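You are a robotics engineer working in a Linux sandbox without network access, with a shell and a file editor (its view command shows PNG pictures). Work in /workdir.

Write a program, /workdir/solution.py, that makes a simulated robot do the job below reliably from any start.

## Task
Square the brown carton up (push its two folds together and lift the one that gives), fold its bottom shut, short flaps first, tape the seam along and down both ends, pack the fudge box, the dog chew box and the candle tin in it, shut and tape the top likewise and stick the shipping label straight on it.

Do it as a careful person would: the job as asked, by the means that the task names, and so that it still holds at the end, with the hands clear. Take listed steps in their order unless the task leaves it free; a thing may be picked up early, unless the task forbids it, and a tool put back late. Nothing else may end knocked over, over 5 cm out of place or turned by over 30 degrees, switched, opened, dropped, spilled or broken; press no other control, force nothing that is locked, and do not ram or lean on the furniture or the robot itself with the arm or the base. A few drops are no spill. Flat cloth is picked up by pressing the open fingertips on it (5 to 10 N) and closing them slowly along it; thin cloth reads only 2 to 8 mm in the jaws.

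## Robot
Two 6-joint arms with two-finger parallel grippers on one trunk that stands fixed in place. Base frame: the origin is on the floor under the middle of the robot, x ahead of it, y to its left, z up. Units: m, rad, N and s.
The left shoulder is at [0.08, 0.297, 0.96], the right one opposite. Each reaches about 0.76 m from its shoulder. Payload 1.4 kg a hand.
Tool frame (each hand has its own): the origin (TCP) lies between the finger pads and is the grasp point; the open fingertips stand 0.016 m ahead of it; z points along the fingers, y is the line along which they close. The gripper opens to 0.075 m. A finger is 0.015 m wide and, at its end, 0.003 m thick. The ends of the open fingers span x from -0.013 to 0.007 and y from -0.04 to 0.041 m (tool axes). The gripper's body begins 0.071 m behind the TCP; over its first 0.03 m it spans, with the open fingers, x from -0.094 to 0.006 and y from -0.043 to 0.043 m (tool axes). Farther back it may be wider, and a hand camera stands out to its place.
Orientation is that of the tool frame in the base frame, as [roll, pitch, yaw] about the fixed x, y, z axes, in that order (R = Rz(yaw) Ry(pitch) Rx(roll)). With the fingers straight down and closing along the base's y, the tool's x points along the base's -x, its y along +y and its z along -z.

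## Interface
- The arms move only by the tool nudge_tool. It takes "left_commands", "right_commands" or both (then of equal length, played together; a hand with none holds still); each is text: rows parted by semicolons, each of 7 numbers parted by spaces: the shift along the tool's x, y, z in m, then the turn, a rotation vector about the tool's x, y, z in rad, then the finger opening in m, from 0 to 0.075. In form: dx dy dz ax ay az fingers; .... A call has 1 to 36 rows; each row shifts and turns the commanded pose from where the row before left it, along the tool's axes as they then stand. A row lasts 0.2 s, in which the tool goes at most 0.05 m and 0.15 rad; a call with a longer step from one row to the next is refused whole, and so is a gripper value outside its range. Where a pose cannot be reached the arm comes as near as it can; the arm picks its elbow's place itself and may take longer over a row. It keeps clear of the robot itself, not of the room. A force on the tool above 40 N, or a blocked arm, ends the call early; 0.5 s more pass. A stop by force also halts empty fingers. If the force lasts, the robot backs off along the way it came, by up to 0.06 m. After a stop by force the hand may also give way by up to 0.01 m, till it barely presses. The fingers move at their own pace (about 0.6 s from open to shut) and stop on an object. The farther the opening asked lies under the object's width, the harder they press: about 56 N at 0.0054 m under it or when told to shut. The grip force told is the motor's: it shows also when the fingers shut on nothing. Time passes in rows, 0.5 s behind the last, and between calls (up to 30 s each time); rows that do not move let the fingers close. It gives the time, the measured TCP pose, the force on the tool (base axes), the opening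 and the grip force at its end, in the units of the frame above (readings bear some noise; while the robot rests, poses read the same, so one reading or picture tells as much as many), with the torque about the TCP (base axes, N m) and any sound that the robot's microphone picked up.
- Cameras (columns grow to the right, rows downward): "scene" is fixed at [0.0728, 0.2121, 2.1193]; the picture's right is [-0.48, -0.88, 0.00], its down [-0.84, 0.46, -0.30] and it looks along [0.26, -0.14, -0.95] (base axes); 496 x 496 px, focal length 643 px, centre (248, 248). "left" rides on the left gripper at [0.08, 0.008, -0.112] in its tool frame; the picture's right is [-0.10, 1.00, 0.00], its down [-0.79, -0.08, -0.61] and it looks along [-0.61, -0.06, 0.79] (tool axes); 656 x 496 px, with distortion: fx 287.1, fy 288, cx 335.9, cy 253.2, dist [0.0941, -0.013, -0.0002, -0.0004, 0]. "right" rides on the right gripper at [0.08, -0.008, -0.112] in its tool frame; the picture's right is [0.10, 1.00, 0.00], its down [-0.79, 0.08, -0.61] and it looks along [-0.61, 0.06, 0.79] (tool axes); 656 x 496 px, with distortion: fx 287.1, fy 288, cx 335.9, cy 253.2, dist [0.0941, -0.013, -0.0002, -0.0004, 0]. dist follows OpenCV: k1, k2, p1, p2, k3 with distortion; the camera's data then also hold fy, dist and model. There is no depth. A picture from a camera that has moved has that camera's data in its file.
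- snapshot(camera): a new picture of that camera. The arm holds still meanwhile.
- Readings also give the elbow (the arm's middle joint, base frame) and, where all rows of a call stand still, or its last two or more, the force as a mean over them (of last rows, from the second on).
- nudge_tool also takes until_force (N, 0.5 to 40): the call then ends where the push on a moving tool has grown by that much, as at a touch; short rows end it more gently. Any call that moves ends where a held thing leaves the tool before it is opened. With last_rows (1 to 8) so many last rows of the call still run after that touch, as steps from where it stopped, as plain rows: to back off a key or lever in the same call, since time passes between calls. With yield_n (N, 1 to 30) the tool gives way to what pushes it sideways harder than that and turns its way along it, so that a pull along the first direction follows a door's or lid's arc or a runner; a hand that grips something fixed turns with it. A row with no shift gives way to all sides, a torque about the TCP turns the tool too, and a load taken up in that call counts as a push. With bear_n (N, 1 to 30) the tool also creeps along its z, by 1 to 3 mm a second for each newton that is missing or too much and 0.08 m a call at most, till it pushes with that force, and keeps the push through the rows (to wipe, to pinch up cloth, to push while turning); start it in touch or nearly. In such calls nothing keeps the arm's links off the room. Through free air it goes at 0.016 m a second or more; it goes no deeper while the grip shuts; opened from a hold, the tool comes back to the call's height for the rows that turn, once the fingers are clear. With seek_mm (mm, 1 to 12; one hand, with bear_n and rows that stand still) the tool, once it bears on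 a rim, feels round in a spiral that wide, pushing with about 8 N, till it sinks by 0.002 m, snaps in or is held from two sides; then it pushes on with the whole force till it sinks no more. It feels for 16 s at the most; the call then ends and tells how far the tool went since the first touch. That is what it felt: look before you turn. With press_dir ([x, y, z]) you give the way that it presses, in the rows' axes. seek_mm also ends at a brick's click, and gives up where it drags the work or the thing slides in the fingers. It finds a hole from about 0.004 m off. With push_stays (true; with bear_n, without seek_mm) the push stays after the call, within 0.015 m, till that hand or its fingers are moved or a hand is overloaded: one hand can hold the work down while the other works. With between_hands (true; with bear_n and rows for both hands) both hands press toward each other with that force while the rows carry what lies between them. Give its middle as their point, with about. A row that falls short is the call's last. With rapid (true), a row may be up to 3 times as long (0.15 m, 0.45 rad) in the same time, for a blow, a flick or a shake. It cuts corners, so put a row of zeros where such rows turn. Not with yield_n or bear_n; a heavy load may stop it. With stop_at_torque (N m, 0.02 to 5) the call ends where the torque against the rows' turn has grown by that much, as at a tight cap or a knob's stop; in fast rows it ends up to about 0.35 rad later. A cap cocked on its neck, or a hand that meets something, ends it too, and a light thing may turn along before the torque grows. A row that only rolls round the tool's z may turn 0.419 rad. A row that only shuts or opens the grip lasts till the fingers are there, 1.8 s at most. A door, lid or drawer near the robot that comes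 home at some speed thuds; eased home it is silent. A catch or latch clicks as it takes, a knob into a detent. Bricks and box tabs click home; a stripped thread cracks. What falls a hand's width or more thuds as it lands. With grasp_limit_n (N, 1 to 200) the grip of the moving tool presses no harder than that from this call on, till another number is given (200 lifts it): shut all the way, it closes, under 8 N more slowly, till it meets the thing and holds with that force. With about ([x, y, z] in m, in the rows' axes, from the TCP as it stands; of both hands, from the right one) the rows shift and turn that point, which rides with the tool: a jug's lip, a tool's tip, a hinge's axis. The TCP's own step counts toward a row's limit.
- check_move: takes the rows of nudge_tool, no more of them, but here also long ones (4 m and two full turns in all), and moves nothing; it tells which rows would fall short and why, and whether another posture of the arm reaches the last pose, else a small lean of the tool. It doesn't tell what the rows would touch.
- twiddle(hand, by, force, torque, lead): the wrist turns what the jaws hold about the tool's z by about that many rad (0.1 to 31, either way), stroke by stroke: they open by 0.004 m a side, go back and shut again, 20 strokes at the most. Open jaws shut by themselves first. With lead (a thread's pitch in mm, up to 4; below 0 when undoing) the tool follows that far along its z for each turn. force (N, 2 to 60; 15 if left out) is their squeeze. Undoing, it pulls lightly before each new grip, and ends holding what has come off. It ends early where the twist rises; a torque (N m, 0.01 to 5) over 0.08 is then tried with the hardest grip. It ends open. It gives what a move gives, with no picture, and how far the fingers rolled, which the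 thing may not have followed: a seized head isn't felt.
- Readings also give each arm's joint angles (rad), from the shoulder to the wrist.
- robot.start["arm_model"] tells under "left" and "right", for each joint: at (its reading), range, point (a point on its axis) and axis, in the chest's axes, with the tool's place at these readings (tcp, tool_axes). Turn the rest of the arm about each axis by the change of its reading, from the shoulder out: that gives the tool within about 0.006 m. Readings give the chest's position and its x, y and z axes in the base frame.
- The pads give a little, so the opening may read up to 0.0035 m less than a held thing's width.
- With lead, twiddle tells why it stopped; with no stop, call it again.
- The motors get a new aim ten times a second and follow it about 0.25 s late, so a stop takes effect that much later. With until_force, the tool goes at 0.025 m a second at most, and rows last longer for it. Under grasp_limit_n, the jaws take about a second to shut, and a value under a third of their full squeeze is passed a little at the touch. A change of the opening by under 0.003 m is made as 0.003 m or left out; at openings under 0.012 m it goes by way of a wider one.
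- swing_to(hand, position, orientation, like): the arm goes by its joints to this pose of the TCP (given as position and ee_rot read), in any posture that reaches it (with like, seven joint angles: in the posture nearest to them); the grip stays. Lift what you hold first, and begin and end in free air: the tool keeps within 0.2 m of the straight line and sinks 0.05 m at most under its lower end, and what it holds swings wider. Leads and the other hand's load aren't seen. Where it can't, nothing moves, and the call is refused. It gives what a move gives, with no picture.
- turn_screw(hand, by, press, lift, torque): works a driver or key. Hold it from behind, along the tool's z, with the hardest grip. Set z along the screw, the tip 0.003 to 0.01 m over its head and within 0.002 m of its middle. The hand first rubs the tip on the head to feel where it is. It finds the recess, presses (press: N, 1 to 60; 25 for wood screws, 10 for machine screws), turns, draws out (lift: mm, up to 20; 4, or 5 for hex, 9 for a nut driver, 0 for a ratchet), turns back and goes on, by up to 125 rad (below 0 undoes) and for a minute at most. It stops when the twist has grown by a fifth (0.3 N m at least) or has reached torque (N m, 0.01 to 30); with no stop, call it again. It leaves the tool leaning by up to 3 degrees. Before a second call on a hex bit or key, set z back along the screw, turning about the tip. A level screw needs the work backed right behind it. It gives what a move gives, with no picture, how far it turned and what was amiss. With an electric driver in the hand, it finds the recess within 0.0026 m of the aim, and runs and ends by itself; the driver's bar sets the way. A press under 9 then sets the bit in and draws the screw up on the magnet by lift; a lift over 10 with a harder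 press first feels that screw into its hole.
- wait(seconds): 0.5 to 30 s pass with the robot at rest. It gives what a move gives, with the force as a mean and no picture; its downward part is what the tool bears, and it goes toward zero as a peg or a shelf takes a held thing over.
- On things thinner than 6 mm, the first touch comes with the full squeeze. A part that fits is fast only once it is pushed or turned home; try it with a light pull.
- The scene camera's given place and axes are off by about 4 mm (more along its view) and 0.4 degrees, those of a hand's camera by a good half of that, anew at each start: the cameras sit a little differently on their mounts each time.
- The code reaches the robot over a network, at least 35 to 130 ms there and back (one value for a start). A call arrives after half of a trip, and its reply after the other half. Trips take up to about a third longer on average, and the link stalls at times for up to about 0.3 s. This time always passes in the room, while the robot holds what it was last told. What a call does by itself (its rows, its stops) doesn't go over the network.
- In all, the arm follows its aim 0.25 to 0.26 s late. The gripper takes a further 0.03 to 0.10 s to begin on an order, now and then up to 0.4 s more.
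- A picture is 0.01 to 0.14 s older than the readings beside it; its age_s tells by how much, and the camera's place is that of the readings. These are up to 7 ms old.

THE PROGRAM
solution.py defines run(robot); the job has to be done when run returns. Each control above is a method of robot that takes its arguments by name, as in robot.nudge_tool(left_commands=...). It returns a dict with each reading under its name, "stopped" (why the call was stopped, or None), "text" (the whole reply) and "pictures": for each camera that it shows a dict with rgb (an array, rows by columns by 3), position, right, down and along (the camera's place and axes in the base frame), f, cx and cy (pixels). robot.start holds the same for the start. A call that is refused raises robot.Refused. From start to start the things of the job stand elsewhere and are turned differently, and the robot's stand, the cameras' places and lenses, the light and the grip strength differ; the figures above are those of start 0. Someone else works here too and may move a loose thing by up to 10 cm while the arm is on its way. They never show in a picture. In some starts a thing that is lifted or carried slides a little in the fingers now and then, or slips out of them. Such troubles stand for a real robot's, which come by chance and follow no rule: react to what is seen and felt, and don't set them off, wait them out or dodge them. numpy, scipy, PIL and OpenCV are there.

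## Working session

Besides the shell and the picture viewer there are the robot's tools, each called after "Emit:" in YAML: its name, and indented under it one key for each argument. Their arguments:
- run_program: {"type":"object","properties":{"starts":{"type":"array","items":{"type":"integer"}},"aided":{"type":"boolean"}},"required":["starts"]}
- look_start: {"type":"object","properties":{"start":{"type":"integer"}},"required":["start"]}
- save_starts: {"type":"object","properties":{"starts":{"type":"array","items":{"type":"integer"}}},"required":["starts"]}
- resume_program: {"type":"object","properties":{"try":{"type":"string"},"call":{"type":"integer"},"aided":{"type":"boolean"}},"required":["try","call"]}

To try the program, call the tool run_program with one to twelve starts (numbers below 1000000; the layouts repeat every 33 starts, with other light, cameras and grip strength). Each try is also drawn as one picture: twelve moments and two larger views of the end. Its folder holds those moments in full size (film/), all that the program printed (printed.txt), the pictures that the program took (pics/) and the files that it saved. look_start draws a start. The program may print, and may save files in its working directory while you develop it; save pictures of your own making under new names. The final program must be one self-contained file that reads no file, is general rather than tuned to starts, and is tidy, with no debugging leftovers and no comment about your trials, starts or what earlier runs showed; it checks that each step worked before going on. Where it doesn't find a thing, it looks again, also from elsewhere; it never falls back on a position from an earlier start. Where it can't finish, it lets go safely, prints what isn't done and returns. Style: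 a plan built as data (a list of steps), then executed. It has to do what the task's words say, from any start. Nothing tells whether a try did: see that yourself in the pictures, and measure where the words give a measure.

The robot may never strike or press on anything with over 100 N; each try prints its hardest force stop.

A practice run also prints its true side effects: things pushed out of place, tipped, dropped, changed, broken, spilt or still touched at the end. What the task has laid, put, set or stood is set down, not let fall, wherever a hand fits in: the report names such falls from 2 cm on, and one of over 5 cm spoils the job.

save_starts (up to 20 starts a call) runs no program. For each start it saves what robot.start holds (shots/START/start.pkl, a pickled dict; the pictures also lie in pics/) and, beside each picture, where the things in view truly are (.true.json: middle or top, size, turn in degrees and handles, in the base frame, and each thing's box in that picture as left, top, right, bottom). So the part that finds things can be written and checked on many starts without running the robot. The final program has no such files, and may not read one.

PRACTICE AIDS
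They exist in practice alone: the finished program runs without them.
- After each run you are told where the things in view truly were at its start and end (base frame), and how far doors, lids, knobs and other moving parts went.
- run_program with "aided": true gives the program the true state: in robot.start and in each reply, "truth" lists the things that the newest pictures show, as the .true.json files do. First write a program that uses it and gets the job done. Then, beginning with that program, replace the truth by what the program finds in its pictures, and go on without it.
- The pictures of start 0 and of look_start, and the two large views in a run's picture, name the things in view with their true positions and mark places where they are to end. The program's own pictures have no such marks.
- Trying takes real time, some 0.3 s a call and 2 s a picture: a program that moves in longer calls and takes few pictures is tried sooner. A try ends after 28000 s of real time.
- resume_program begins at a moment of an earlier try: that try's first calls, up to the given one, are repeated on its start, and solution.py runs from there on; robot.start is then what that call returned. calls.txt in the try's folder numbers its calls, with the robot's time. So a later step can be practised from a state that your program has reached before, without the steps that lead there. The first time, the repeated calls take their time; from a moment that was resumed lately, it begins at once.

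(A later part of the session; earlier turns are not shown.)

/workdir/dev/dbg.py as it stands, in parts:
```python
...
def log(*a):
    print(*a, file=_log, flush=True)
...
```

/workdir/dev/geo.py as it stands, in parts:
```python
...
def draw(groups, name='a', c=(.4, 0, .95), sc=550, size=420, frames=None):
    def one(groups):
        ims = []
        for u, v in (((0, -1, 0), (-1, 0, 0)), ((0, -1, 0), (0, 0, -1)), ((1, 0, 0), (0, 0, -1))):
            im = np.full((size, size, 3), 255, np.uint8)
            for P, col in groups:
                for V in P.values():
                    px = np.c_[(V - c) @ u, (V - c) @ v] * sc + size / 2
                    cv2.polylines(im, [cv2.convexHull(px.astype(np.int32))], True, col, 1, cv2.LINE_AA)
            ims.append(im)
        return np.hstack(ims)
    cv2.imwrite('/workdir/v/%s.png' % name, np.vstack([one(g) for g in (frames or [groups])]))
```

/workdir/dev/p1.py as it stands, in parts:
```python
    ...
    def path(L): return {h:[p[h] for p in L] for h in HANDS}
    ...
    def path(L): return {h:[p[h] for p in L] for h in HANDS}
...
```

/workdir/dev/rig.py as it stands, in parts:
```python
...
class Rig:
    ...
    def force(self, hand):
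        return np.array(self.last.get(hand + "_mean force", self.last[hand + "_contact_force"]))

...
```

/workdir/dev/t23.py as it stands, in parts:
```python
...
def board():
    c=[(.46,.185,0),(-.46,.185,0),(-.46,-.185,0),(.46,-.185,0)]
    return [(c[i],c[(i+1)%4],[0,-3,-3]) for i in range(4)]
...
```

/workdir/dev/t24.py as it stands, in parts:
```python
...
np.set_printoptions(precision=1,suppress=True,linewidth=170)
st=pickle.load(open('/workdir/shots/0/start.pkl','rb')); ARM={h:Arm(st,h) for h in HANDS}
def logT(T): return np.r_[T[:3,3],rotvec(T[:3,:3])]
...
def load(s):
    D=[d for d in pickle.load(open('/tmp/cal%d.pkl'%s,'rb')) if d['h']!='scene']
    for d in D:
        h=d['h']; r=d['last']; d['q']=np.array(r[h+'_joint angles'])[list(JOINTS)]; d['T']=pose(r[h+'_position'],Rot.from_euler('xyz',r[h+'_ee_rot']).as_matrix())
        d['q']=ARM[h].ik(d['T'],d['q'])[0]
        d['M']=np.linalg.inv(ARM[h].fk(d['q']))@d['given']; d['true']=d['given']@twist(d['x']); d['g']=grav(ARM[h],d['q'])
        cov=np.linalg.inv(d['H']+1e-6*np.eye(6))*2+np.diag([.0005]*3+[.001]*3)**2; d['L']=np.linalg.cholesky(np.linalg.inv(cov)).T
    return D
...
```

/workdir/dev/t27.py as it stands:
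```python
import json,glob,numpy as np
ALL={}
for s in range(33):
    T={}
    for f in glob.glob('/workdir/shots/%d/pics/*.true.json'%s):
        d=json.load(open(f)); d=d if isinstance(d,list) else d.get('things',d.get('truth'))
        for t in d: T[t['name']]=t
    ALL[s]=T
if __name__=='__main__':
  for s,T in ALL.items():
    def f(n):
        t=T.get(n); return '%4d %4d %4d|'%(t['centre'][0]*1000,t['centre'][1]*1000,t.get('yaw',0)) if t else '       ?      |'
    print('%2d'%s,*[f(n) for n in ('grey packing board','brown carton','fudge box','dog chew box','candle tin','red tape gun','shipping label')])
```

View /workdir/v/a.png

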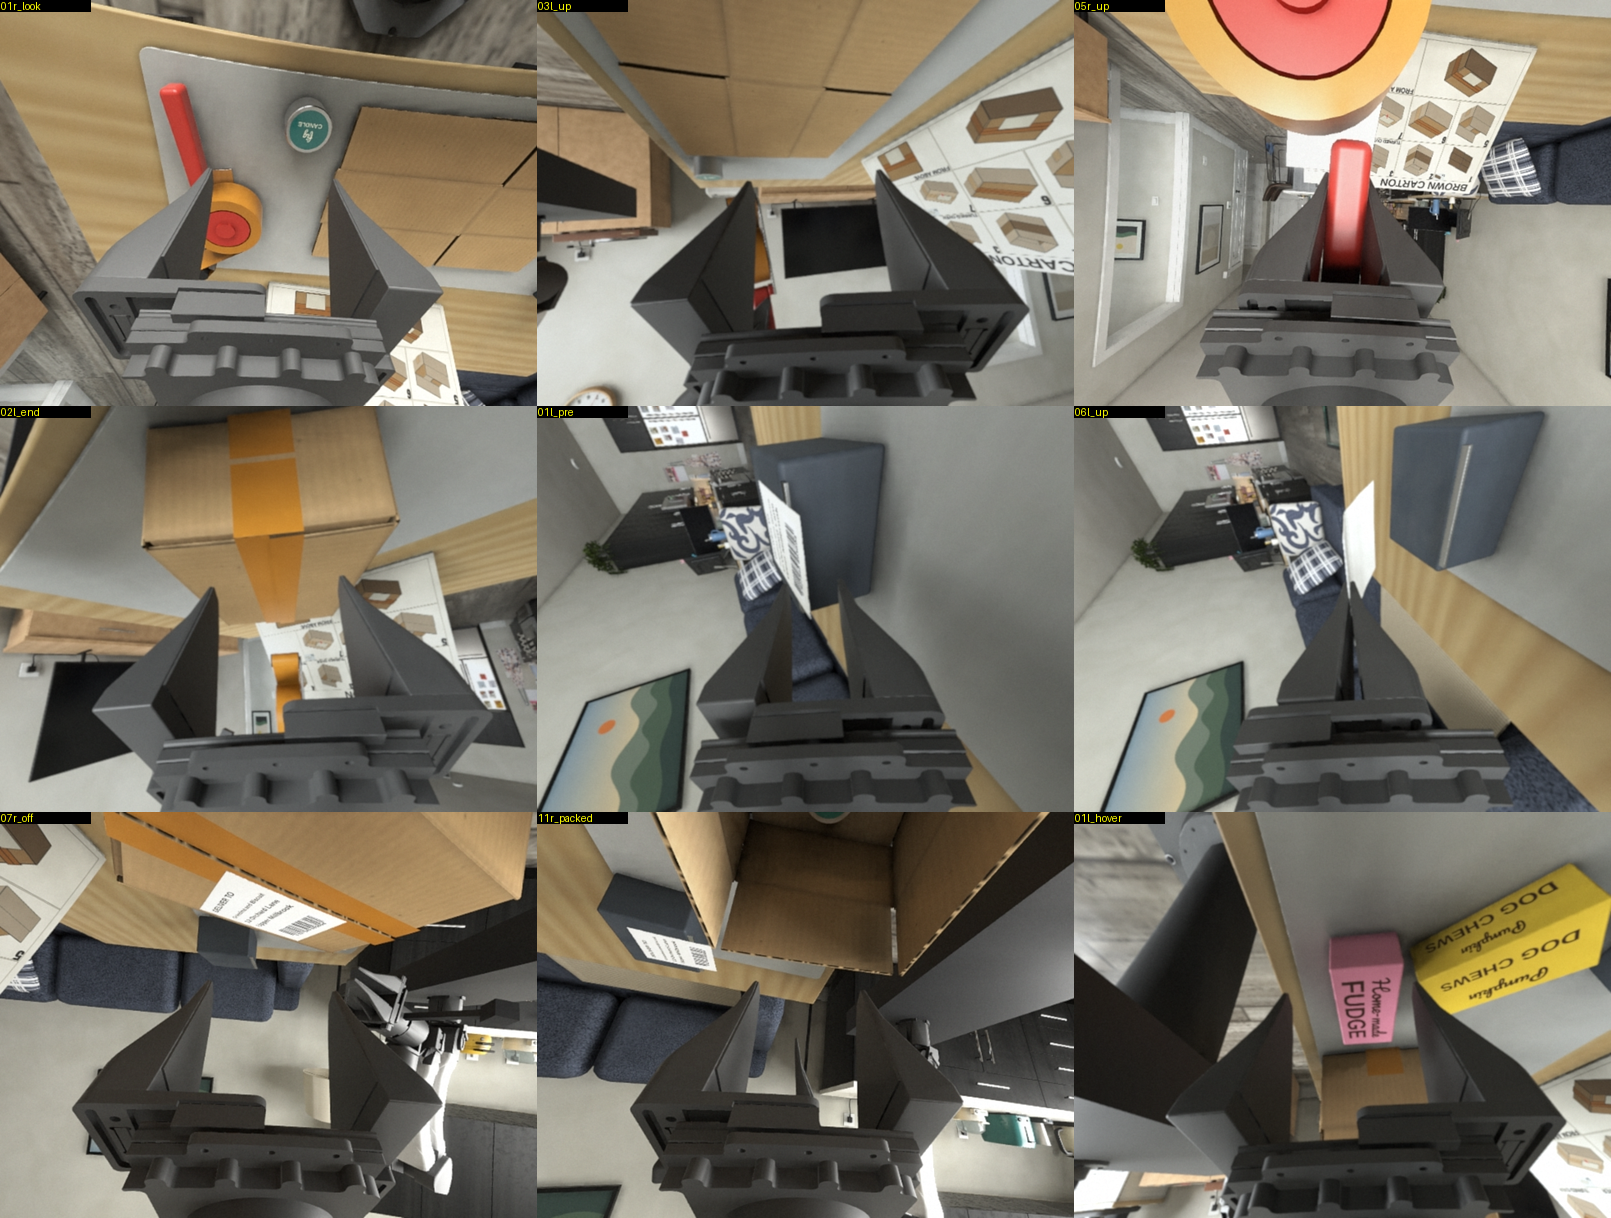

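```bash
mkdir -p /workdir/src && cd /workdir/src && cat > a_kin.py <<'E'
"""Sets up a flat carton, packs three goods in it, tapes it shut and labels it.

The cameras and arms are first calibrated on the flat carton. After that every step looks at
its work, does it and checks the result. Lengths are in metres, angles in degrees (joints: rad).
"""
import copy
import itertools
from collections import namedtuple

import cv2
import numpy as np
from scipy.optimize import least_squares
from scipy.spatial.transform import Rotation

HANDS = ("left", "right")
SIDE = {"left": 1, "right": -1}
X, Y, UP = np.eye(3)
BOARD = 0.748


class Trouble(Exception):
    """A step did not go as it should."""


# ---------------------------------------------------------------- geometry

def cos(angle):
    return np.cos(np.radians(angle))


def sin(angle):
    return np.sin(np.radians(angle))


def wrap(angle, period=360):
    return (angle + period / 2) % period - period / 2


def unit(v):
    return np.asarray(v, float) / np.linalg.norm(v)


def level(heading):
    return np.array([cos(heading), sin(heading), 0.0])


def heading_of(v):
    return np.degrees(np.arctan2(v[1], v[0]))


def dipped(direction, pitch):
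    return direction * cos(pitch) - UP * sin(pitch)


def rot(axis, angle):
    x, y, z = unit(axis)
    K = np.array([[0, -z, y], [z, 0, -x], [-y, x, 0]])
    return np.eye(3) + sin(angle) * K + (1 - cos(angle)) * K @ K


def rotvec(R):
    return cv2.Rodrigues(np.ascontiguousarray(R))[0].ravel() if np.trace(R) < 2.999 else \
        np.array([R[2, 1] - R[1, 2], R[0, 2] - R[2, 0], R[1, 0] - R[0, 1]]) / 2


def pose(p, R=np.eye(3)):
    T = np.eye(4)
    T[:3, :3], T[:3, 3] = R, p
    return T


def twist(d):
    return pose(d[:3], cv2.Rodrigues(np.array(d[3:], float))[0])


def untwist(T):
    return np.r_[T[:3, 3], rotvec(T[:3, :3])]


def inverse(T):
    return pose(-T[:3, 3] @ T[:3, :3], T[:3, :3].T)


def carried(T, points):
    return np.asarray(points) @ T[:3, :3].T + T[:3, 3]


def shifted(T, d):
    return pose(T[:3, 3] + d, T[:3, :3])


def between(A, B, share):
    d = untwist(inverse(A) @ B)
    return A @ twist(d * share)


def gap(A, B):
    d = untwist(inverse(A) @ B)
    return np.linalg.norm(d[:3]), np.degrees(np.linalg.norm(d[3:]))


def axes(z, x=None, y=None):
    """A tool orientation from the fingers' direction and a hint for its x or its y axis."""
    z = unit(z)
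    x = unit(np.cross(np.cross(z, x) if y is None else y, z))
    return np.column_stack([x, np.cross(z, x), z])


def tip(point, R):
    """The tool pose that has the fingertips at this point."""
    return pose(point - 0.016 * R[:, 2], R)


def aim(eye, target, side=-UP):
    """The tool pose whose camera at eye sees the target above the fingers."""
    R = axes(target - eye, x=side) @ rot(Y, 14)
    return pose(eye - R @ [0.08, 0, -0.112], R)


def box(xs, ys, zs):
    return np.array(list(itertools.product(xs, ys, zs)), float)


def drum(x, y, radius, zs):
    return np.array([[x + radius * cos(a), y + radius * sin(a), z] for a in range(0, 360, 18) for z in zs])


# ---------------------------------------------------------------- arms

JOINTS = [0, 1, 3, 4, 5, 6]
STIFFNESS = np.array([80, 80, 80, 20, 10, 10.0])
SEEDS = [np.array([0, 0.7, 1.6, 0.4, 1.57, roll]) for roll in (0, -1.4, 1.4)]


class Arm:
    """The kinematics of one arm."""

    def __init__(self, start, hand):
        model, chest = start["arm_model"][hand], np.array(start["chest position"])
        self.zero = np.array(model["at"])[JOINTS]
        self.low, self.high = np.array(model["range"])[JOINTS].T
        self.points = np.array(model["point"])[JOINTS] + chest
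        self.axes = np.array([unit(model["axis"][j]) for j in JOINTS])
        self.tool = pose(model["tcp"] + chest, Rotation.from_matrix(np.transpose(model["tool_axes"])).as_matrix())

    def corrected(self, offsets, base):
        """The same arm with its joints' readings off by offsets and its base displaced."""
        arm = copy.copy(self)
        B = pose(self.points[0]) @ twist(base) @ pose(-self.points[0])
        arm.zero, arm.tool = self.zero - offsets, B @ self.tool
        arm.points, arm.axes = carried(B, self.points), self.axes @ B[:3, :3].T
        return arm

    def chain(self, q):
        """The tool's pose, and a point on each joint's axis and its direction."""
        R, t, points, directions = np.eye(3), np.zeros(3), [], []
        for p, axis, angle in zip(self.points, self.axes, q - self.zero):
            points.append(R @ p + t)
            directions.append(R @ axis)
            R = R @ cv2.Rodrigues(axis * angle)[0]
            t = points[-1] - R @ p
        return pose(t, R) @ self.tool, np.array(points), np.array(directions)

    def fk(self, q):
        return self.chain(q)[0]

    def jacobian(self, q):
        T, points, directions = self.chain(q)
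        return T, np.vstack([np.cross(directions, T[:3, 3] - points).T, directions.T])

    def ik(self, T, q, margin=0.0, lever=0.25):
        """Joint angles for a pose and their miss; lever weighs a radian against a metre."""
        low, high = self.low + margin, self.high - margin
        q, weight = np.clip(q, low, high), np.repeat([1, lever], 3)
        for _ in range(50):
            F, J = self.jacobian(q)
            error = np.r_[T[:3, 3] - F[:3, 3], rotvec(T[:3, :3] @ F[:3, :3].T)] * weight
            if np.linalg.norm(error) < 5e-5:
                break
            J = J * weight[:, None]
            for _ in range(2):
                dq = np.linalg.solve(J.T @ J + 2e-5 * np.eye(6), J.T @ error)
                J[:, ((q <= low) & (dq < 0)) | ((q >= high) & (dq > 0))] = 0
            if np.abs(dq).max() < 1e-4:
                break
            q = np.clip(q + dq * min(1, 0.4 / np.abs(dq).max()), low, high)
        return q, np.linalg.norm(error)

    def solve(self, T):
        """The best joint angles for a pose, wherever the arm is now, and their miss."""
        found = []
        for seed in SEEDS:
            found.append(self.ik(T, seed))
            if found[-1][1] < 3e-4:
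                break
        return min(found, key=lambda f: f[1])

    def nearest(self, T, q):
        """Joint angles for the pose if it is in reach, else for its place with the tool leaning."""
        q, miss = self.ik(T, q, margin=0.02)
        return q if miss < 3e-4 else self.ik(T, q, margin=0.02, lever=0.02)[0]

    def ease(self, *poses):
        """The least room (rad) that the joints have in these poses; below zero out of reach."""
        solved = [self.solve(T) for T in poses]
        return min(min((q - self.low).min(), (self.high - q).min()) - 20 * miss for q, miss in solved)
E
cat > b_rig.py <<'E'
from a_kin import *

OPEN = 0.075


class Rig:
    """Moves the hands along paths of true poses, in spite of the errors in the robot's readings."""

    def __init__(self, robot):
        self.robot, self.reply = robot, robot.start
        self.model = {h: Arm(robot.start, h) for h in HANDS}
        self.arm = dict(self.model)
        self.goal = {h: self.joints(h) for h in HANDS}
        self.sent = {h: self.reading(h) for h in HANDS}
        self.opening = {h: OPEN for h in HANDS}
        self.heard = []

    def reading(self, hand):
        turn = Rotation.from_euler("xyz", self.reply[hand + "_ee_rot"])
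        return pose(self.reply[hand + "_position"], turn.as_matrix())

    def joints(self, hand):
        return self.model[hand].ik(self.reading(hand), np.array(self.reply[hand + "_joint angles"])[JOINTS])[0]

    def at(self, hand):
        """Where the hand is."""
        return self.arm[hand].fk(self.joints(hand))

    def aimed(self, hand):
        """Where the hand was last told to be."""
        return self.arm[hand].fk(self.goal[hand])

    def width(self, hand):
        return self.reply[hand + "_width"]

    def braced(self, hand, T, *loads):
        """The pose to aim for so that the soft arm rests at T under these (point, force) loads."""
        arm = self.arm[hand]
        q = arm.nearest(T, arm.solve(T)[0])
        T, J = arm.jacobian(q)
        wrench = sum(np.r_[force, np.cross(point - T[:3, 3], force)] for point, force in loads)
        return arm.fk(q - J.T @ wrench / STIFFNESS)

    def pushing(self, hand, point, R, force):
        """The pose to aim for so that the fingertips push at this point with this force."""
        return self.braced(hand, tip(point, R), (point, -force))

    def trace(self, paths, step, turn):
        """Joint angles, row by row, that take the hands through their paths in step."""
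        rows = {h: [self.goal[h]] for h in paths}
        last = {h: self.aimed(h) for h in paths}
        for poses in zip(*paths.values()):
            gaps = [gap(last[h], T) for h, T in zip(paths, poses)]
            count = int(max(max(d / step, a / turn) for d, a in gaps)) + 1
            for h, T, (_, angle) in zip(paths, poses, gaps):
                arm, first = self.arm[h], rows[h][-1]
                final = arm.solve(T)[0] if angle > 40 else None
                for share in np.arange(1, count + 1) / count:
                    P, seed = between(last[h], T, share), rows[h][-1]
                    if final is not None:
                        seed = first + share * (final - first)
                        P[:3, :3] = (T if share == 1 else arm.fk(seed))[:3, :3]
                    rows[h].append(arm.nearest(P, seed))
                last[h] = T
        fine = {h: [] for h in paths}
        for k in range(1, len(rows[h])):
            gaps = [gap(self.model[h].fk(rows[h][k - 1]), self.model[h].fk(rows[h][k])) for h in paths]
            count = int(max(max(d / 0.047, a / 8.1) for d, a in gaps)) + 1
            for h in paths:
                fine[h] += list(np.linspace(rows[h][k - 1], rows[h][k], count + 1)[1:])
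        return fine

    def move(self, step=0.04, turn=7.8, jaws=None, rest=0, grasp_limit=None, **paths):
        """Takes each named hand through a pose or a list of poses; jaws sets their openings."""
        self.opening.update(jaws or {})
        rows = self.trace({h: p if isinstance(p, list) else [p] for h, p in paths.items()}, step, turn)
        rows = {h: np.array(r + r[-1:] * rest) for h, r in rows.items()}
        total = len(next(iter(rows.values())))
        for part in np.array_split(np.arange(total), (total + 35) // 36):
            call = {"grasp_limit_n": grasp_limit} if grasp_limit else {}
            for h in rows:
                poses = [self.sent[h]] + [self.model[h].fk(q) for q in rows[h][part]]
                steps = [(*untwist(inverse(A) @ B), self.opening[h]) for A, B in zip(poses, poses[1:])]
                call[h + "_commands"] = ";".join(" ".join("%.6f" % v for v in row) for row in steps)
                self.sent[h], self.goal[h] = poses[-1], rows[h][part[-1]]
            self.note(self.robot.nudge_tool(**call))
            why = self.reply["stopped"] or next((v for k, v in self.reply.items() if "out of reach" in k), None)
            if why:
                for h in rows:
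                    self.sent[h], self.goal[h] = self.reading(h), self.joints(h)
                raise Trouble("a move was cut short: %s" % why)

    def grip(self, grasp_limit=None, **jaws):
        self.move(jaws=jaws, grasp_limit=grasp_limit, **{h: self.aimed(h) for h in jaws})

    def settle(self, hand, T):
        """Corrects the hand's sag at T; gives a function that corrects poses near it alike."""
        now, aimed = self.at(hand), self.aimed(hand)
        shift, turn = aimed[:3, 3] - now[:3, 3], aimed[:3, :3] @ now[:3, :3].T

        def corrected(P):
            return pose(P[:3, 3] + shift, turn @ P[:3, :3])
        self.move(rest=1, **{hand: corrected(T)})
        return corrected

    def wait(self, seconds):
        self.note(self.robot.wait(seconds=seconds))

    def note(self, reply):
        self.reply = reply
        self.heard.append(str(reply.get("heard", "")))
E
grep -h "heard" /workdir/runs/076_start11/log.txt | head -5 | cut -c1-260; grep -h "out of reach\|left the tool" /workdir/runs/0[3-7]*/log.txt | cut -c1-330 | sort | uniq | awk 'NR%4==1' | head -8
```

```text
  extra {'heard': 'rip'}
top (s110 z15 x6 th44) (s114 z14 x9 th44) F(-1.2 4.4 2.0) t486 heard=rip C[481,-29,800 y-33 t90] G[288,-2,1003 y-31 t90] L[545,260,823 y-90 t0] fb=90 bt=90 ft=88 lt=90 rt=90 W=90
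  extra {'heard': 'rip'}
edge (s129 z-5 x-1 th53) (s138 z-9 x3 th53) F(5.5 1.8 -1.2) t491 heard=rip G[249,19,968 y-32 t89]
  extra {'heard': 'rip'}
  extra {'left hand out of reach, approached as far as the arm can': 'row 1 (row 1: the arm would meet the other arm; short by 0.011 m and 0.0 rad)'}
  extra {'stopped in row 4 (left hand)': 'the held thing left the tool; the commanded pose is now the measured one'}
```

```bash
cd /workdir/src && cat > c_see.py <<'E'
from b_rig import *


# ---------------------------------------------------------------- pictures

TINTS = {"brown": (0.19, 0.29, 0.12, 2.6), "pink": (0.42, -0.12, 0.16, 2.0), "yellow": (0.15, 0.85, 0.15, 1.7),
         "teal": (-0.40, 0.02, 0.14, 2.0), "red": (0.85, 0.05, 0.25, 2.0), "orange": (0.42, 0.78, 0.2, 1.9),
         "slate": (-0.15, -0.16, 0.1, 2.5)}
FINGER = np.array([[0.002, 0, 0.017], [-0.004, 0.002, 0.017], [0.002, 0.016, -0.058],
                   [-0.06, 0, -0.06], [-0.06, 0.016, -0.07]])
PALM = box((-0.094, 0.006), (-0.043, 0.043), (-0.101, -0.071))
CAMERA = box((0.0, 0.096), (-0.016, 0.016), (-0.128, -0.1))


def hand_pieces(T, width):
    """The fingers, the gripper's body and its camera as convex pieces."""
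    fingers = [(FINGER + Y * width / 2) * [1, side, 1] for side in (1, -1)]
    return [carried(T, piece) for piece in fingers + [PALM, CAMERA]]


def link_pieces(arm, q):
    """The arm from the shoulder to the gripper as convex pieces."""
    T, points, _ = arm.chain(q)
    ends = [*points[1:], carried(T, [-0.044, 0, -0.11])]
    ball = np.vstack([0.034 * box(*[(-1, 1)] * 3), 0.055 * np.eye(3), -0.055 * np.eye(3)])
    return [np.vstack([a + ball, b + ball]) for a, b in zip(ends, ends[1:])]


class View:
    """A picture freed of lens distortion, kept as lightness and two colour ratios."""

    def __init__(self, picture, grey=None):
        R = np.column_stack([picture["right"], picture["down"], picture["along"]])
        self.place = pose(picture["position"], Rotation.from_matrix(R).as_matrix())
        self.K = np.array([[picture["f"], 0, picture["cx"] - 0.5],
                           [0, picture.get("fy", picture["f"]), picture["cy"] - 0.5], [0, 0, 1]])
        dist = np.array(picture.get("dist", np.zeros(5)))
        rgb = cv2.undistort(cv2.GaussianBlur(picture["rgb"].astype(np.float32), (0, 0), 0.6), self.K, dist)
        self.free = (cv2.undistort(np.ones(rgb.shape[:2], np.float32), self.K, dist) > 0.99).astype(np.uint8)
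        r, g, b = np.log(rgb + 10).transpose(2, 0, 1)
        self.light, tint = (r + g + b) / 3, np.dstack([r - g, g - b])
        if grey is None:
            grey, bright = np.array([0, 0.06]), tint[(self.light > 4.5) & (self.light < 5.45)]
            for radius in (0.15, 0.08, 0.05):
                grey = np.median(bright[np.linalg.norm(bright - grey, axis=1) < radius], axis=0)
        self.grey, self.tint, self.maps = grey, tint - grey.astype(np.float32), {}

    def project(self, points):
        Q = (points - self.place[:3, 3]) @ self.place[:3, :3] @ self.K.T
        return np.clip(Q[..., :2] / np.maximum(Q[..., 2:], 0.01), -4000, 4000)

    def cover(self, pieces):
        """The pixels that these convex pieces cover."""
        mask = np.zeros_like(self.free)
        for piece in pieces:
            cv2.fillConvexPoly(mask, cv2.convexHull((self.project(piece) * 8).astype(np.int32)), 1, shift=3)
        return mask

    def hide(self, pieces):
        ahead = [p for p in pieces if ((p - self.place[:3, 3]) @ self.place[:3, 2]).min() > 0.015]
        self.free &= 1 - cv2.dilate(self.cover(ahead), np.ones((9, 9), np.uint8))

    def like(self, colour):
        """From 1 where a pixel has this colour to -1 where it has not."""
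        if colour not in self.maps:
            if colour == "grey":
                score = -self.like("brown")
            elif colour == "white":
                lid = np.percentile(self.light[self.like("slate") > 0], 75) if (self.like("slate") > 0).any() else 4
                score = np.minimum((self.light - lid - 0.6) * 2.5, (0.25 - np.linalg.norm(self.tint, axis=2)) * 10)
            else:
                a, b, leeway, most = TINTS[colour]
                size = np.hypot(a, b)
                share = self.tint @ np.float32([a, b]) / size ** 2
                off = np.abs(self.tint @ np.float32([-b, a])) / size
                score = np.minimum(np.minimum(2 * share - 1, 2 * (most - share)), 3 * (1 - off / leeway))
            self.maps[colour] = np.clip(score, -1, 1).astype(np.float32)
        return self.maps[colour]

    def read(self, image, pixels):
        return cv2.remap(image, pixels.astype(np.float32), None, cv2.INTER_LINEAR)

    def share(self, colour, points):
        """How many of these points are in sight, and which share of them has the colour."""
        pixels = self.project(points)[None]
        seen = self.read(self.free, pixels) > 0
        return seen.sum(), (self.read(self.like(colour), pixels)[seen] > 0).sum() / max(seen.sum(), 1)


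# ---------------------------------------------------------------- fitting shapes to pictures
# A shape maps its parameters (x, y, heading and more) to convex pieces, listed by their colour.

def scan(views, shape, height, band, centre, reach, headings):
    """The place and heading at which the shape's outline from above best fits the views."""
    cell = 0.004
    extent = max(np.abs(p[:, :2]).max() for pieces in shape([0, 0, 45]).values() for p in pieces) * 1.42 + band
    half, span = int(extent / cell), int(reach / cell)
    line = np.arange(-half - span, half + span + 1) * cell
    grid = np.dstack([*np.meshgrid(centre[0] + line, centre[1] + line), np.full((len(line),) * 2, BOARD + height)])
    pixels = [v.project(grid) for v in views]
    maps = {c: sum(v.read(v.like(c) * v.free, p) for v, p in zip(views, pixels)) for c in shape([0, 0, 0])}
    disc = cv2.getStructuringElement(cv2.MORPH_ELLIPSE, (2 * int(band / cell) + 1,) * 2)
    found = []
    for heading in headings:
        score = 0
        for colour, pieces in shape([0, 0, heading]).items():
            mask = np.zeros((2 * half + 1,) * 2, np.float32)
            for piece in pieces:
                cv2.fillConvexPoly(mask, cv2.convexHull(np.round(piece[:, :2] / cell + half).astype(np.int32)), 1)
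            inner, outer = mask - cv2.erode(mask, disc), cv2.dilate(mask, disc) - mask
            score = score + cv2.matchTemplate(maps[colour], inner / inner.sum() - outer / outer.sum(), cv2.TM_CCORR)
        _, best, _, (i, j) = cv2.minMaxLoc(score)
        found.append((best, centre[0] + (i - span) * cell, centre[1] + (j - span) * cell, heading))
    return np.array(max(found)[1:])


def climb(views, shape, x, steps, evidence):
    """Varies the parameters by these steps, and then finer ones, till the shape covers its colours best."""
    maps = [{c: evidence(v, c) for c in shape(x)} for v in views]

    def score(x):
        return sum(np.sum(m[c], where=v.cover(pieces).view(bool))
                   for c, pieces in shape(x).items() for v, m in zip(views, maps))
    best = score(x)
    for scale in (1, 0.5, 0.25, 0.125):
        for _ in range(12):
            start = x
            for d in np.diag(steps)[np.nonzero(steps)] * scale:
                best, x = max([(best, x), (score(x + d), x + d), (score(x - d), x - d)], key=lambda s: s[0])
            if x is start:
                break
    return x, best


def edges(view, colour, pieces, reach):
    """Points along the pieces' silhouette with their normals, and how far out the colour really ends."""
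    pixels, rows, first = view.project(np.vstack(pieces)), [], 0
    for piece in pieces:
        hull = first + cv2.convexHull(pixels[first:first + len(piece)].astype(np.float32), returnPoints=False).ravel()
        for a, b in zip(hull, np.roll(hull, -1)):
            count = int(np.linalg.norm(pixels[b] - pixels[a]) / 4) + 1
            rows += [(a, b, (k + 0.5) / count) for k in range(count)]
        first += len(piece)
    a, b, k = np.array(rows).T
    mix = np.zeros((len(rows), len(pixels)))
    mix[np.arange(len(rows)), a.astype(int)] += 1 - k
    mix[np.arange(len(rows)), b.astype(int)] += k
    along = pixels[b.astype(int)] - pixels[a.astype(int)]
    normal = along[:, ::-1] * [1, -1] / (np.linalg.norm(along, axis=1, keepdims=True) + 1e-9)
    offsets = np.arange(-reach - 2, reach + 2.1, 0.5)
    line = (mix @ pixels)[:, None] + normal[:, None] * offsets[:, None]
    beyond = view.read(view.cover(pieces), (mix @ pixels + 2.5 * normal)[None])[0] == 0
    free = view.read(view.free, line) > 0
    profile = view.read(view.like(colour), line)
    inside, outside = profile[:, 4:-5], profile[:, 5:-4]
    where = offsets[4:-5] + 0.5 * inside / np.maximum(inside - outside, 1e-6)
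    contrast = (profile[:, :-9] - profile[:, 9:]) * (free[:, :-9] & free[:, 9:] & (inside > 0) & (outside <= 0))
    pick = np.arange(len(rows)), np.argmax(np.minimum(contrast, 1) * np.exp(-(where / reach) ** 2), axis=1)
    keep = beyond & free[:, len(offsets) // 2]
    return mix[keep], normal[keep], where[pick][keep], (contrast[pick] > 0.8)[keep]


Fit = namedtuple("Fit", "x information support")


def refine(views, shape, x, spread, reaches=(10, 6, 4, 3, 3), mean=None):
    """Draws the shape's silhouette onto the colour edges; spread is how far each parameter may stray."""
    mean, spread = x if mean is None else mean, np.array(spread, float)
    for reach in reaches:
        shapes = [shape(x + d) for d in np.vstack([0 * spread, np.diag(spread) * 1e-3])]
        J, offsets, hits = [], [], []
        for view, colour in itertools.product(views, shapes[0]):
            mix, normal, offset, hit = edges(view, colour, shapes[0][colour], reach)
            pixels = np.array([view.project(np.vstack(s[colour])) for s in shapes])
            J.append(((mix @ (pixels[1:] - pixels[0])) * normal).sum(-1).T * 1e3)
            offsets.append(offset * hit)
            hits.append(hit)
        J, offsets, hits = np.vstack(J), np.concatenate(offsets), np.concatenate(hits)
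        step = np.zeros(len(x))
        for _ in range(5):
            weight = 0.3 * hits / (1 + ((offsets - J @ step) / (0.35 * reach)) ** 2) ** 2
            H = J.T @ (J * weight[:, None])
            step = np.linalg.solve(H + np.eye(len(x)), J.T @ (weight * offsets) - (x - mean) / spread)
        x = x + step * spread
    support = np.sum(hits & (np.abs(offsets - J @ step) < 1.5)) / max(len(hits), 20)
    return Fit(x, H / np.outer(spread, spread), support)


# ---------------------------------------------------------------- the things

def frame(x, height=0.0):
    return pose([x[0], x[1], BOARD + height], rot(UP, x[2]))


def rigid(**parts):
    """The shape of a thing that only shifts and turns on the board."""
    return lambda x: {colour: [carried(frame(x), p) for p in pieces] for colour, pieces in parts.items()}


def sheet(u0, u1, half, z0, z1):
    return np.array([[u0, -half, z0], [u0, half, z0], [u1, -half, z1], [u1, half, z1]])


PACKING_BOARD = rigid(grey=[box((-0.185, 0.185), (-0.46, 0.46), (-0.008, 0))])
FLAT = rigid(brown=[sheet(-0.2045, -0.035, 0.133, 0.007, 0.0125), sheet(-0.035, 0.2045, 0.137, 0.0125, 0.0125),
                    sheet(-0.2025, 0.032, 0.1355, 0.002, 0.002), sheet(0.038, 0.2025, 0.132, 0.002, 0.008)])
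E
cd /workdir/dev; cat > lib.py <<'E'
import sys; sys.path.insert(0,'/workdir/src')
from c_see import *
import pickle,glob,time
np.set_printoptions(precision=1,suppress=True,linewidth=170)
S0=pickle.load(open('/workdir/shots/0/start.pkl','rb')); MODEL={h:Arm(S0,h) for h in HANDS}
def reading(r,h): return pose(r[h+'_position'],Rotation.from_euler('xyz',r[h+'_ee_rot']).as_matrix())
def joints(r,h): return MODEL[h].ik(reading(r,h),np.array(r[h+'_joint angles'])[JOINTS])[0]
def camera_of(f): return {'l':'left','r':'right','s':'scene'}[f.split('/')[-1][2]]
def mask(v,cam,r,ARM=MODEL):
    for h in HANDS:
        q=joints(r,h); P=hand_pieces(ARM[h].fk(q),r[h+'_width'])
        v.hide(P[:3] if h==cam else P+link_pieces(ARM[h],q))
    if cam!='scene': v.free[335:]=0
def draw(v,rgb,shape,x,scale=1):
    im=cv2.undistort(rgb['rgb'],v.K,np.array(rgb.get('dist',np.zeros(5))))[...,::-1].copy(); im[v.free==0]//=2
    for c,pieces in shape(x).items():
        mix,n,d,hit=edges(v,c,pieces,3); uv=mix@v.project(np.vstack(pieces))
        for p,k,e in zip(uv,hit,d): cv2.circle(im,tuple(int(round(a)) for a in p),1,(0,255,0) if k and abs(e)<1.5 else (255,0,255),-1)
    return cv2.resize(im,None,fx=scale,fy=scale,interpolation=cv2.INTER_AREA)
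def tile(ims,cols,name='a'):
    h=max(i.shape[0] for i in ims); w=max(i.shape[1] for i in ims); ims=[np.pad(i,((0,h-i.shape[0]),(0,w-i.shape[1]),(0,0))) for i in ims]
    ims+=[ims[0]*0]*(-len(ims)%cols); cv2.imwrite('/workdir/v/%s.png'%name,np.vstack([np.hstack(ims[i:i+cols]) for i in range(0,len(ims),cols)]))
E
cat > t31.py <<'E'
from lib import *
from t27 import ALL
ims=[]; t0=time.time()
for s in range(36):
    st=pickle.load(open('/workdir/shots/%d/start.pkl'%s,'rb')); T=ALL[s%33]; v=View(st['pictures']['scene']); mask(v,'scene',st)
    b=scan([v],PACKING_BOARD,0,.016,(.48,-.05),.25,np.arange(-6,7,1.5)); fb=refine([v],PACKING_BOARD,b,[.02,.02,3])
    c=scan([v],FLAT,.01,.016,b,.2,np.arange(-180,0,3)); fc=refine([v],FLAT,c,[.02,.02,4])
    t=T['brown carton']; tc=np.r_[(np.array(t['centre'])+level(t['yaw'])*.085)[:2],t['yaw']]; t=T.get('grey packing board'); tb=np.r_[t['centre'][:2],t['yaw']+90] if t else fb.x
    e=((fb.x-tb)*[1000,1000,1]); g=((fc.x-tc)*[1000,1000,1])
    if max(abs(e).max(),abs(g).max())>16 or min(fb.support,fc.support)<.6: print(s,e,'%.2f'%fb.support,g,'%.2f'%fc.support,v.grey*100)
    if s in (1,5,8,13,17,28,31,24): ims.append(draw(v,st['pictures']['scene'],lambda x:{**PACKING_BOARD(fb.x),**FLAT(fc.x)},0,.8))
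print(time.time()-t0); tile(ims,4)
E
rm -f ../v/a.png; python3 t31.py
```

```text
0 [  9.1 -16.9   0.1] 0.60 [  5.8 -11.   -0.1] 0.78 [1.2 6.3]
2 [-4.9  6.6 -0.1] 0.57 [-3.1  9.3 -0.6] 0.52 [0.3 5.3]
15 [11.5  5.8 -0.5] 0.50 [ 7.9  9.9 -0.6] 0.94 [ 2.7 10.5]
19 [-0.3 -8.7 -0.2] 0.54 [-3.1 -4.7 -0.3] 0.90 [3.5 8.3]
24 [-4.   0.4 -0.1] 0.58 [ 0.4 -1.  -0.8] 0.66 [3.1 6.5]
30 [-1.2 -1.9  0.6] 0.81 [   5.4 -151.7   -0.3] 0.28 [0.3 6.8]
31 [-3.7 -1.6 -0.2] 0.74 [21.2 -5.  -0.9] 0.57 [3.7 7.3]
35 [-6.9  2.3 -0. ] 0.72 [17.9  5.7  8.9] 0.39 [-3.8  4.8]
8.969364404678345
```

View /workdir/v/a.png

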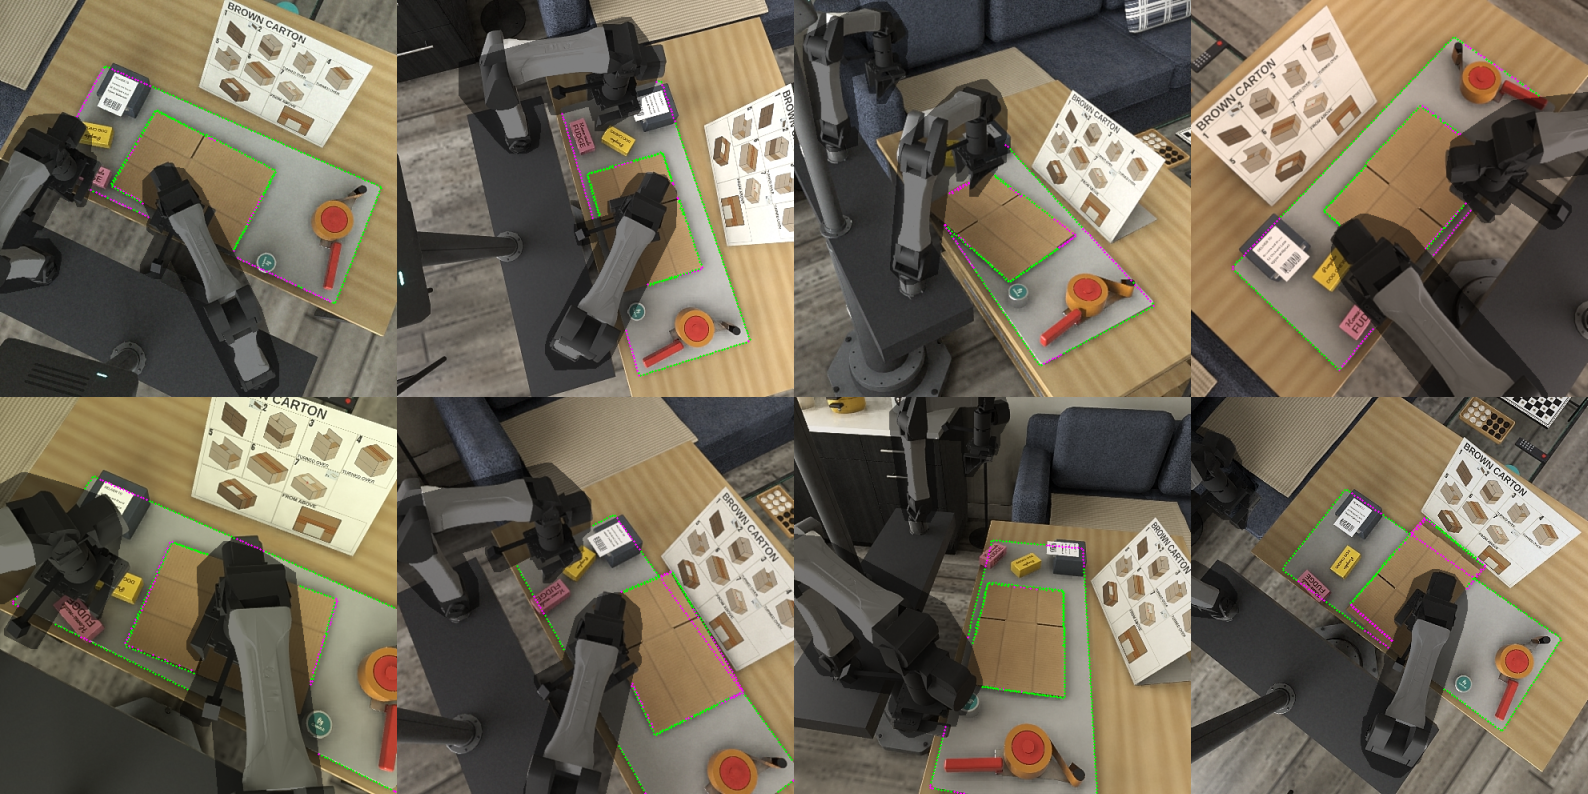

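```bash
cd /workdir/dev; cat > t32.py <<'E'
from lib import *
ims=[]
def hue(p):
    v=View(p); t=cv2.GaussianBlur(v.tint,(0,0),1.); s=np.linalg.norm(t,axis=2); h=np.degrees(np.arctan2(t[...,1],t[...,0]))
    im=cv2.applyColorMap(np.clip((h-48)/22*255,0,255).astype(np.uint8),cv2.COLORMAP_JET); im[s<.17]=0; print(v.grey*100,end=' '); return cv2.resize(im,None,fx=.6,fy=.6,interpolation=cv2.INTER_AREA)
for s in (24,31,13,17): ims.append(hue(pickle.load(open('/workdir/shots/%d/start.pkl'%s,'rb'))['pictures']['scene']))
for f in ('080_start0/10l_c','080_start3/22r_c','080_start7/03l_c','080_start11/20r_c','076_start11/02l_end','060_start11/11r_packed','054_start11/01s_a','060_start11/03s_a'): ims.append(hue(pickle.load(open('/workdir/runs/%s.pkl'%f,'rb'))['pic']))
tile(ims,4); print()
for f in sorted(glob.glob('/workdir/runs/080_start0/*l_c.pkl')): print(View(pickle.load(open(f,'rb'))['pic']).grey*100,end='')
E
rm -f ../v/a.png; python3 t32.py
```

```text
[3.1 6.5] [3.7 7.3] [8.1 8.3] [ 0.1 15.2] [0.  2.9] [1.1 4.3] [-5.7  0.6] [1.1 7.2] [-1.   3.7] [1.  6.5] [-0.4  5.7] [-0.6  5.4] 
[0.2 3.2][-0.3  1.2][-0.  2.][-0.5  2.3][-0.4  3.3][0.6 5.2][-0.5  2.3][-0.3  2.3][1.3 5.9][0.  2.9][0.3 3.7][-0.4  3.2][0.8 4.8]
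```

View /workdir/v/a.png

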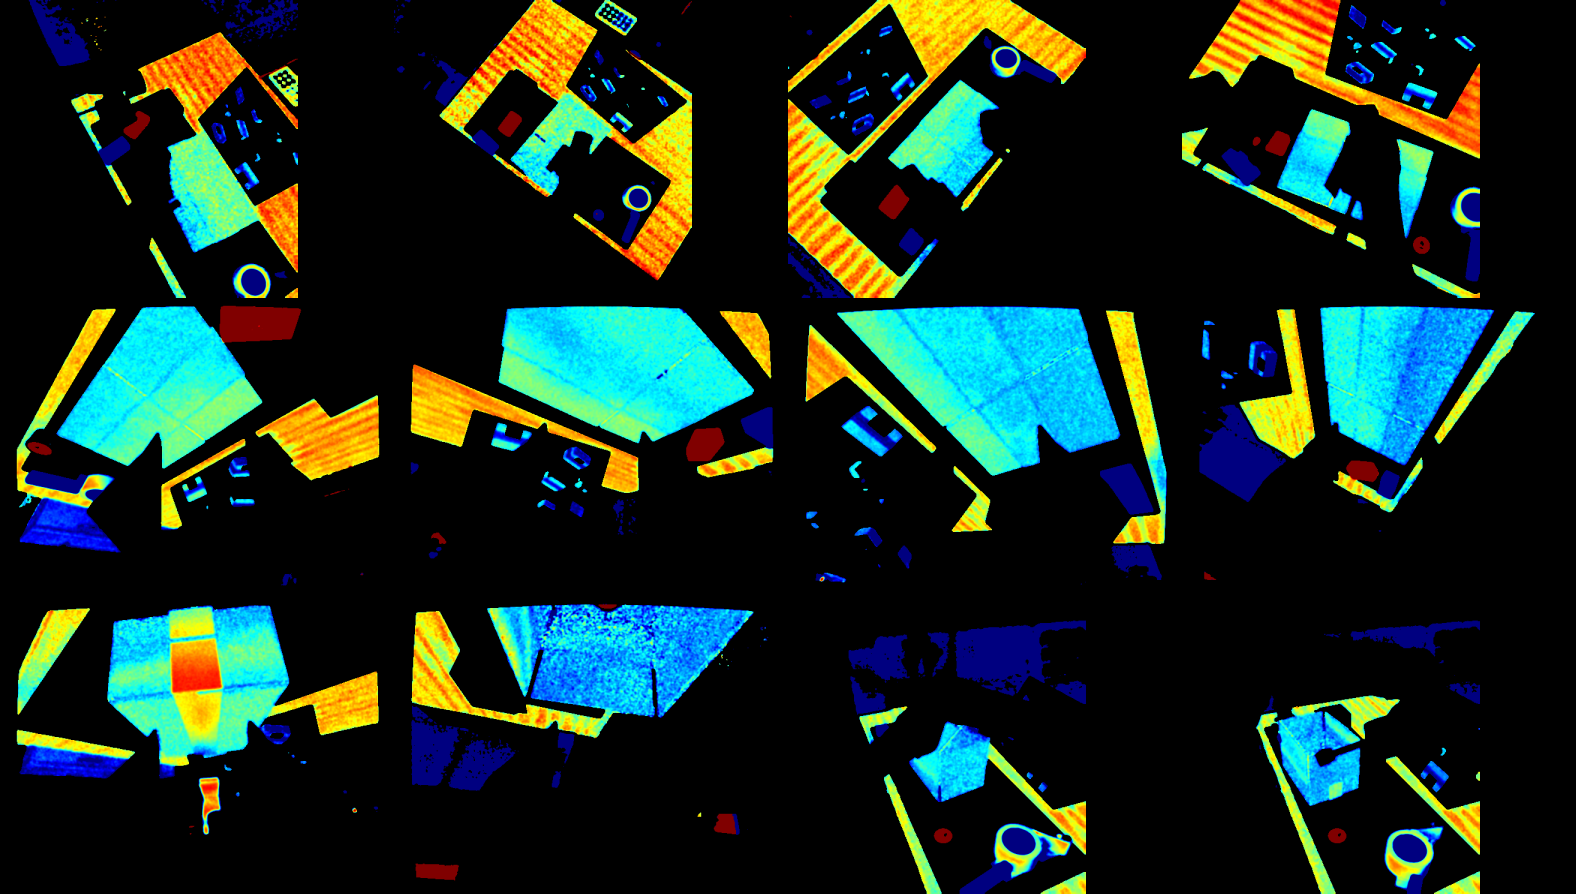

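```bash
cd /workdir/src && python3 - <<'E'
s=open('c_see.py').read()
s=s.replace('''TINTS = {"brown": (0.19''','''TINTS = {"tan": (0.19''')
s=s.replace('''                score = -self.like("brown")
''','''                score = -self.like("tan")
            elif colour == "brown":
                smooth = cv2.GaussianBlur(self.tint, (0, 0), 0.9)
                unlike_wood = np.maximum(smooth @ np.float32([59, -32]), 12 * smooth[..., 1] - 5)
                score = np.minimum(self.like("tan"), unlike_wood)
''')
s+='''

# ---------------------------------------------------------------- calibration

ARM_DOUBT = np.r_[0.02, 0.015, 0.015, 0.05, 0.05, 0.05, [0.008] * 3, [0.009] * 3, 0.002, 0.002, 0.005, [0.004] * 3]
SCENE_DOUBT = np.array([0.004, 0.004, 0.012, 0.007, 0.007, 0.007])
Sighting = namedtuple("Sighting", "camera place joints fit")


def resect(view, carton, board, turn):
    """Fits the camera's displacement and the board's place to a view of the flat carton."""
    def shape(x, with_board=True):
        T = view.place @ inverse(twist(x[:6])) @ inverse(view.place)
        parts = {**FLAT(carton), **(PACKING_BOARD(x[6:]) if with_board else {})}
        return {colour: [carried(T, p) for p in pieces] for colour, pieces in parts.items()}
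    start, spread = np.r_[np.zeros(6), board], [0.02] * 3 + [0.1] * 3 + [0.004, 0.004, 0.5]
    x, _ = climb([view], lambda x: shape(x, False), start, np.r_[0, 0, 0, [turn] * 3, 0, 0, 0],
                 lambda v, colour: v.like(colour) * v.free)
    x = refine([view], lambda x: shape(x, False), x, spread, (16, 12, 8, 5), start).x
    return refine([view], shape, x, spread, (8, 5, 3, 3), start)


class Calibration:
    """The errors of the arms' readings and of the cameras' mounts, as found from sightings of the flat carton."""

    def __init__(self, model):
        self.model, self.arm = model, dict(model)
        self.mount = {camera: np.eye(4) for camera in (*HANDS, "scene")}

    def place(self, camera, given, joints):
        """Where a camera truly is."""
        if camera != "scene":
            given = self.arm[camera].fk(joints) @ inverse(self.model[camera].fk(joints)) @ given
        return given @ self.mount[camera]

    def solve(self, sightings, carton, board):
        """Gives the true places of the carton and the board, and how badly each sighting fits."""
        doubt = np.r_[ARM_DOUBT, ARM_DOUBT, SCENE_DOUBT, 0.03, 0.03, 3, 0.01, 0.01, 1]
        floor = np.diag(np.r_[[0.0005] * 3, [0.001] * 3, 0.0005, 0.0005, 0.05] ** 2)
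        roots = []
        for s in sightings:
            values, vectors = np.linalg.eigh(s.fit.information @ np.linalg.inv(np.eye(9) + floor @ s.fit.information))
            roots.append(np.sqrt(np.maximum(values, 0))[:, None] * vectors.T)

        def errors(z):
            p = z * doubt
            for hand, a in zip(HANDS, (p[:18], p[18:36])):
                self.arm[hand], self.mount[hand] = self.model[hand].corrected(a[:6], a[6:12]), twist(a[12:])
            self.mount["scene"] = twist(p[36:42])
            back = frame(carton) @ inverse(frame(carton + p[42:45]))
            seen = [untwist(inverse(s.place) @ back @ self.place(s.camera, s.place, s.joints)) for s in sightings]
            return np.array([root @ (np.r_[d, board + p[45:]] - s.fit.x) for root, d, s in zip(roots, seen, sightings)])
        z = least_squares(lambda z: np.r_[errors(z).ravel(), z], np.zeros(len(doubt)),
                          loss="soft_l1", f_scale=2.5, diff_step=None, max_nfev=25).x
        misfit, p = np.linalg.norm(errors(z), axis=1), z * doubt
        B = frame(carton + p[42:45]) @ inverse(frame(carton)) @ frame(board + p[45:])
        return carton + p[42:45], np.r_[B[:2, 3], heading_of(B[:3, 0])], misfit
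'''
open('c_see.py','w').write(s)
E
cd ../dev; cat > t33.py <<'E'
from lib import *
for s in (0,3,7,11):
    t0=time.time(); fs=sorted(glob.glob('/workdir/runs/080_start%d/*_c.pkl'%s))[::-1]; SG=[]; grey={}; ims=[]
    for f in fs:
        d=pickle.load(open(f,'rb')); cam=camera_of(f); v=View(d['pic'],grey.get(cam)); grey[cam]=v.grey; mask(v,cam,d['last'])
        if cam=='scene':
            b=refine([v],PACKING_BOARD,scan([v],PACKING_BOARD,0,.016,(.48,-.05),.25,np.arange(-6,7,1.5)),[.02,.02,3]).x
            c=refine([v],FLAT,scan([v],FLAT,.01,.016,b,.2,np.arange(-180,0,3)),[.02,.02,4]).x
        fit=resect(v,c,b,.05*(cam!='scene')); SG.append(Sighting(cam,v.place,None if cam=='scene' else joints(d['last'],cam),fit))
    t1=time.time(); cal=Calibration(MODEL); C,B,mis=cal.solve(SG,c,b)
    print(s,'t',round(t1-t0),round(time.time()-t1),C*[1000,1000,1],B*[1000,1000,1],'\n mis',mis,'\n sup',np.array([g.fit.support for g in SG])*10)
    pickle.dump((SG,c,b,cal,C,B,grey),open('/tmp/sg%d.pkl'%s,'wb'))
E
python3 t33.py
```

```text
0 t 2 4 [459.2 -64.5 -89.2] [484.  -61.9   0.8] 
 mis [2.3 2.1 2.9 5.  2.1 3.  2.  4.2 3.8 2.7 2.8 2.7 5.3 4.8 2.3 2.6 6.1 5.5 5.1 3.7 2.9 1.5 3.4 4.5 2.5 3.3 3.3] 
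 sup [8.8 5.4 8.5 8.9 8.  6.9 8.5 7.  7.1 9.3 5.2 9.1 6.6 9.  7.2 8.5 7.3 6.8 5.  7.1 8.5 6.3 8.2 8.8 6.5 8.1 7. ]
3 t 2 3 [380.3 -78.7 -88.6] [405.2 -77.9   1.3] 
 mis [2.4 2.7 3.9 4.2 5.5 3.7 8.3 1.3 3.9 2.2 3.1 1.7 3.3 2.  2.6 4.  3.1 5.  2.8 3.7 6.2 6.4 4.5 3.8 5.1 1.9 1.9] 
 sup [8.8 7.4 9.4 7.  8.1 7.8 5.9 9.4 7.  6.7 7.  6.8 4.8 6.7 7.2 7.9 7.1 7.5 7.3 6.4 7.6 6.7 7.1 8.5 6.8 8.6 7.4]
7 t 2 2 [514.6 -41.7 -89.9] [539.1 -39.5   0. ] 
 mis [ 3.2 11.   2.5  3.4  3.   3.3  3.8  3.9  3.3  1.8  3.2  2.9  5.4  2.   3.   4.1  4.8  4.3  4.3  7.   2.9  2.3  1.7  5.   2.6  2.6  4.8] 
 sup [8.  6.5 5.1 8.9 9.1 6.4 8.6 6.6 8.1 7.  5.1 9.  6.6 9.2 7.8 8.  7.6 9.1 7.5 5.1 8.  6.3 8.  7.6 6.8 8.  7.3]
11 t 3 3 [420.5 -91.1 -89.8] [445.8 -89.7   0.1] 
 mis [1.6 1.9 2.7 4.4 2.6 3.8 1.8 1.1 2.3 2.6 7.8 5.7 3.9 2.7 4.1 3.5 5.5 3.3 5.2 4.4 2.7 3.5 5.1 5.5 2.7 1.9 4.1] 
 sup [9.3 9.3 7.1 6.8 8.5 7.1 8.1 7.1 4.8 9.1 6.8 7.2 7.2 6.5 7.2 7.5 7.4 7.1 7.4 8.3 8.4 8.1 8.1 4.9 6.8 8.5 7.1]
```

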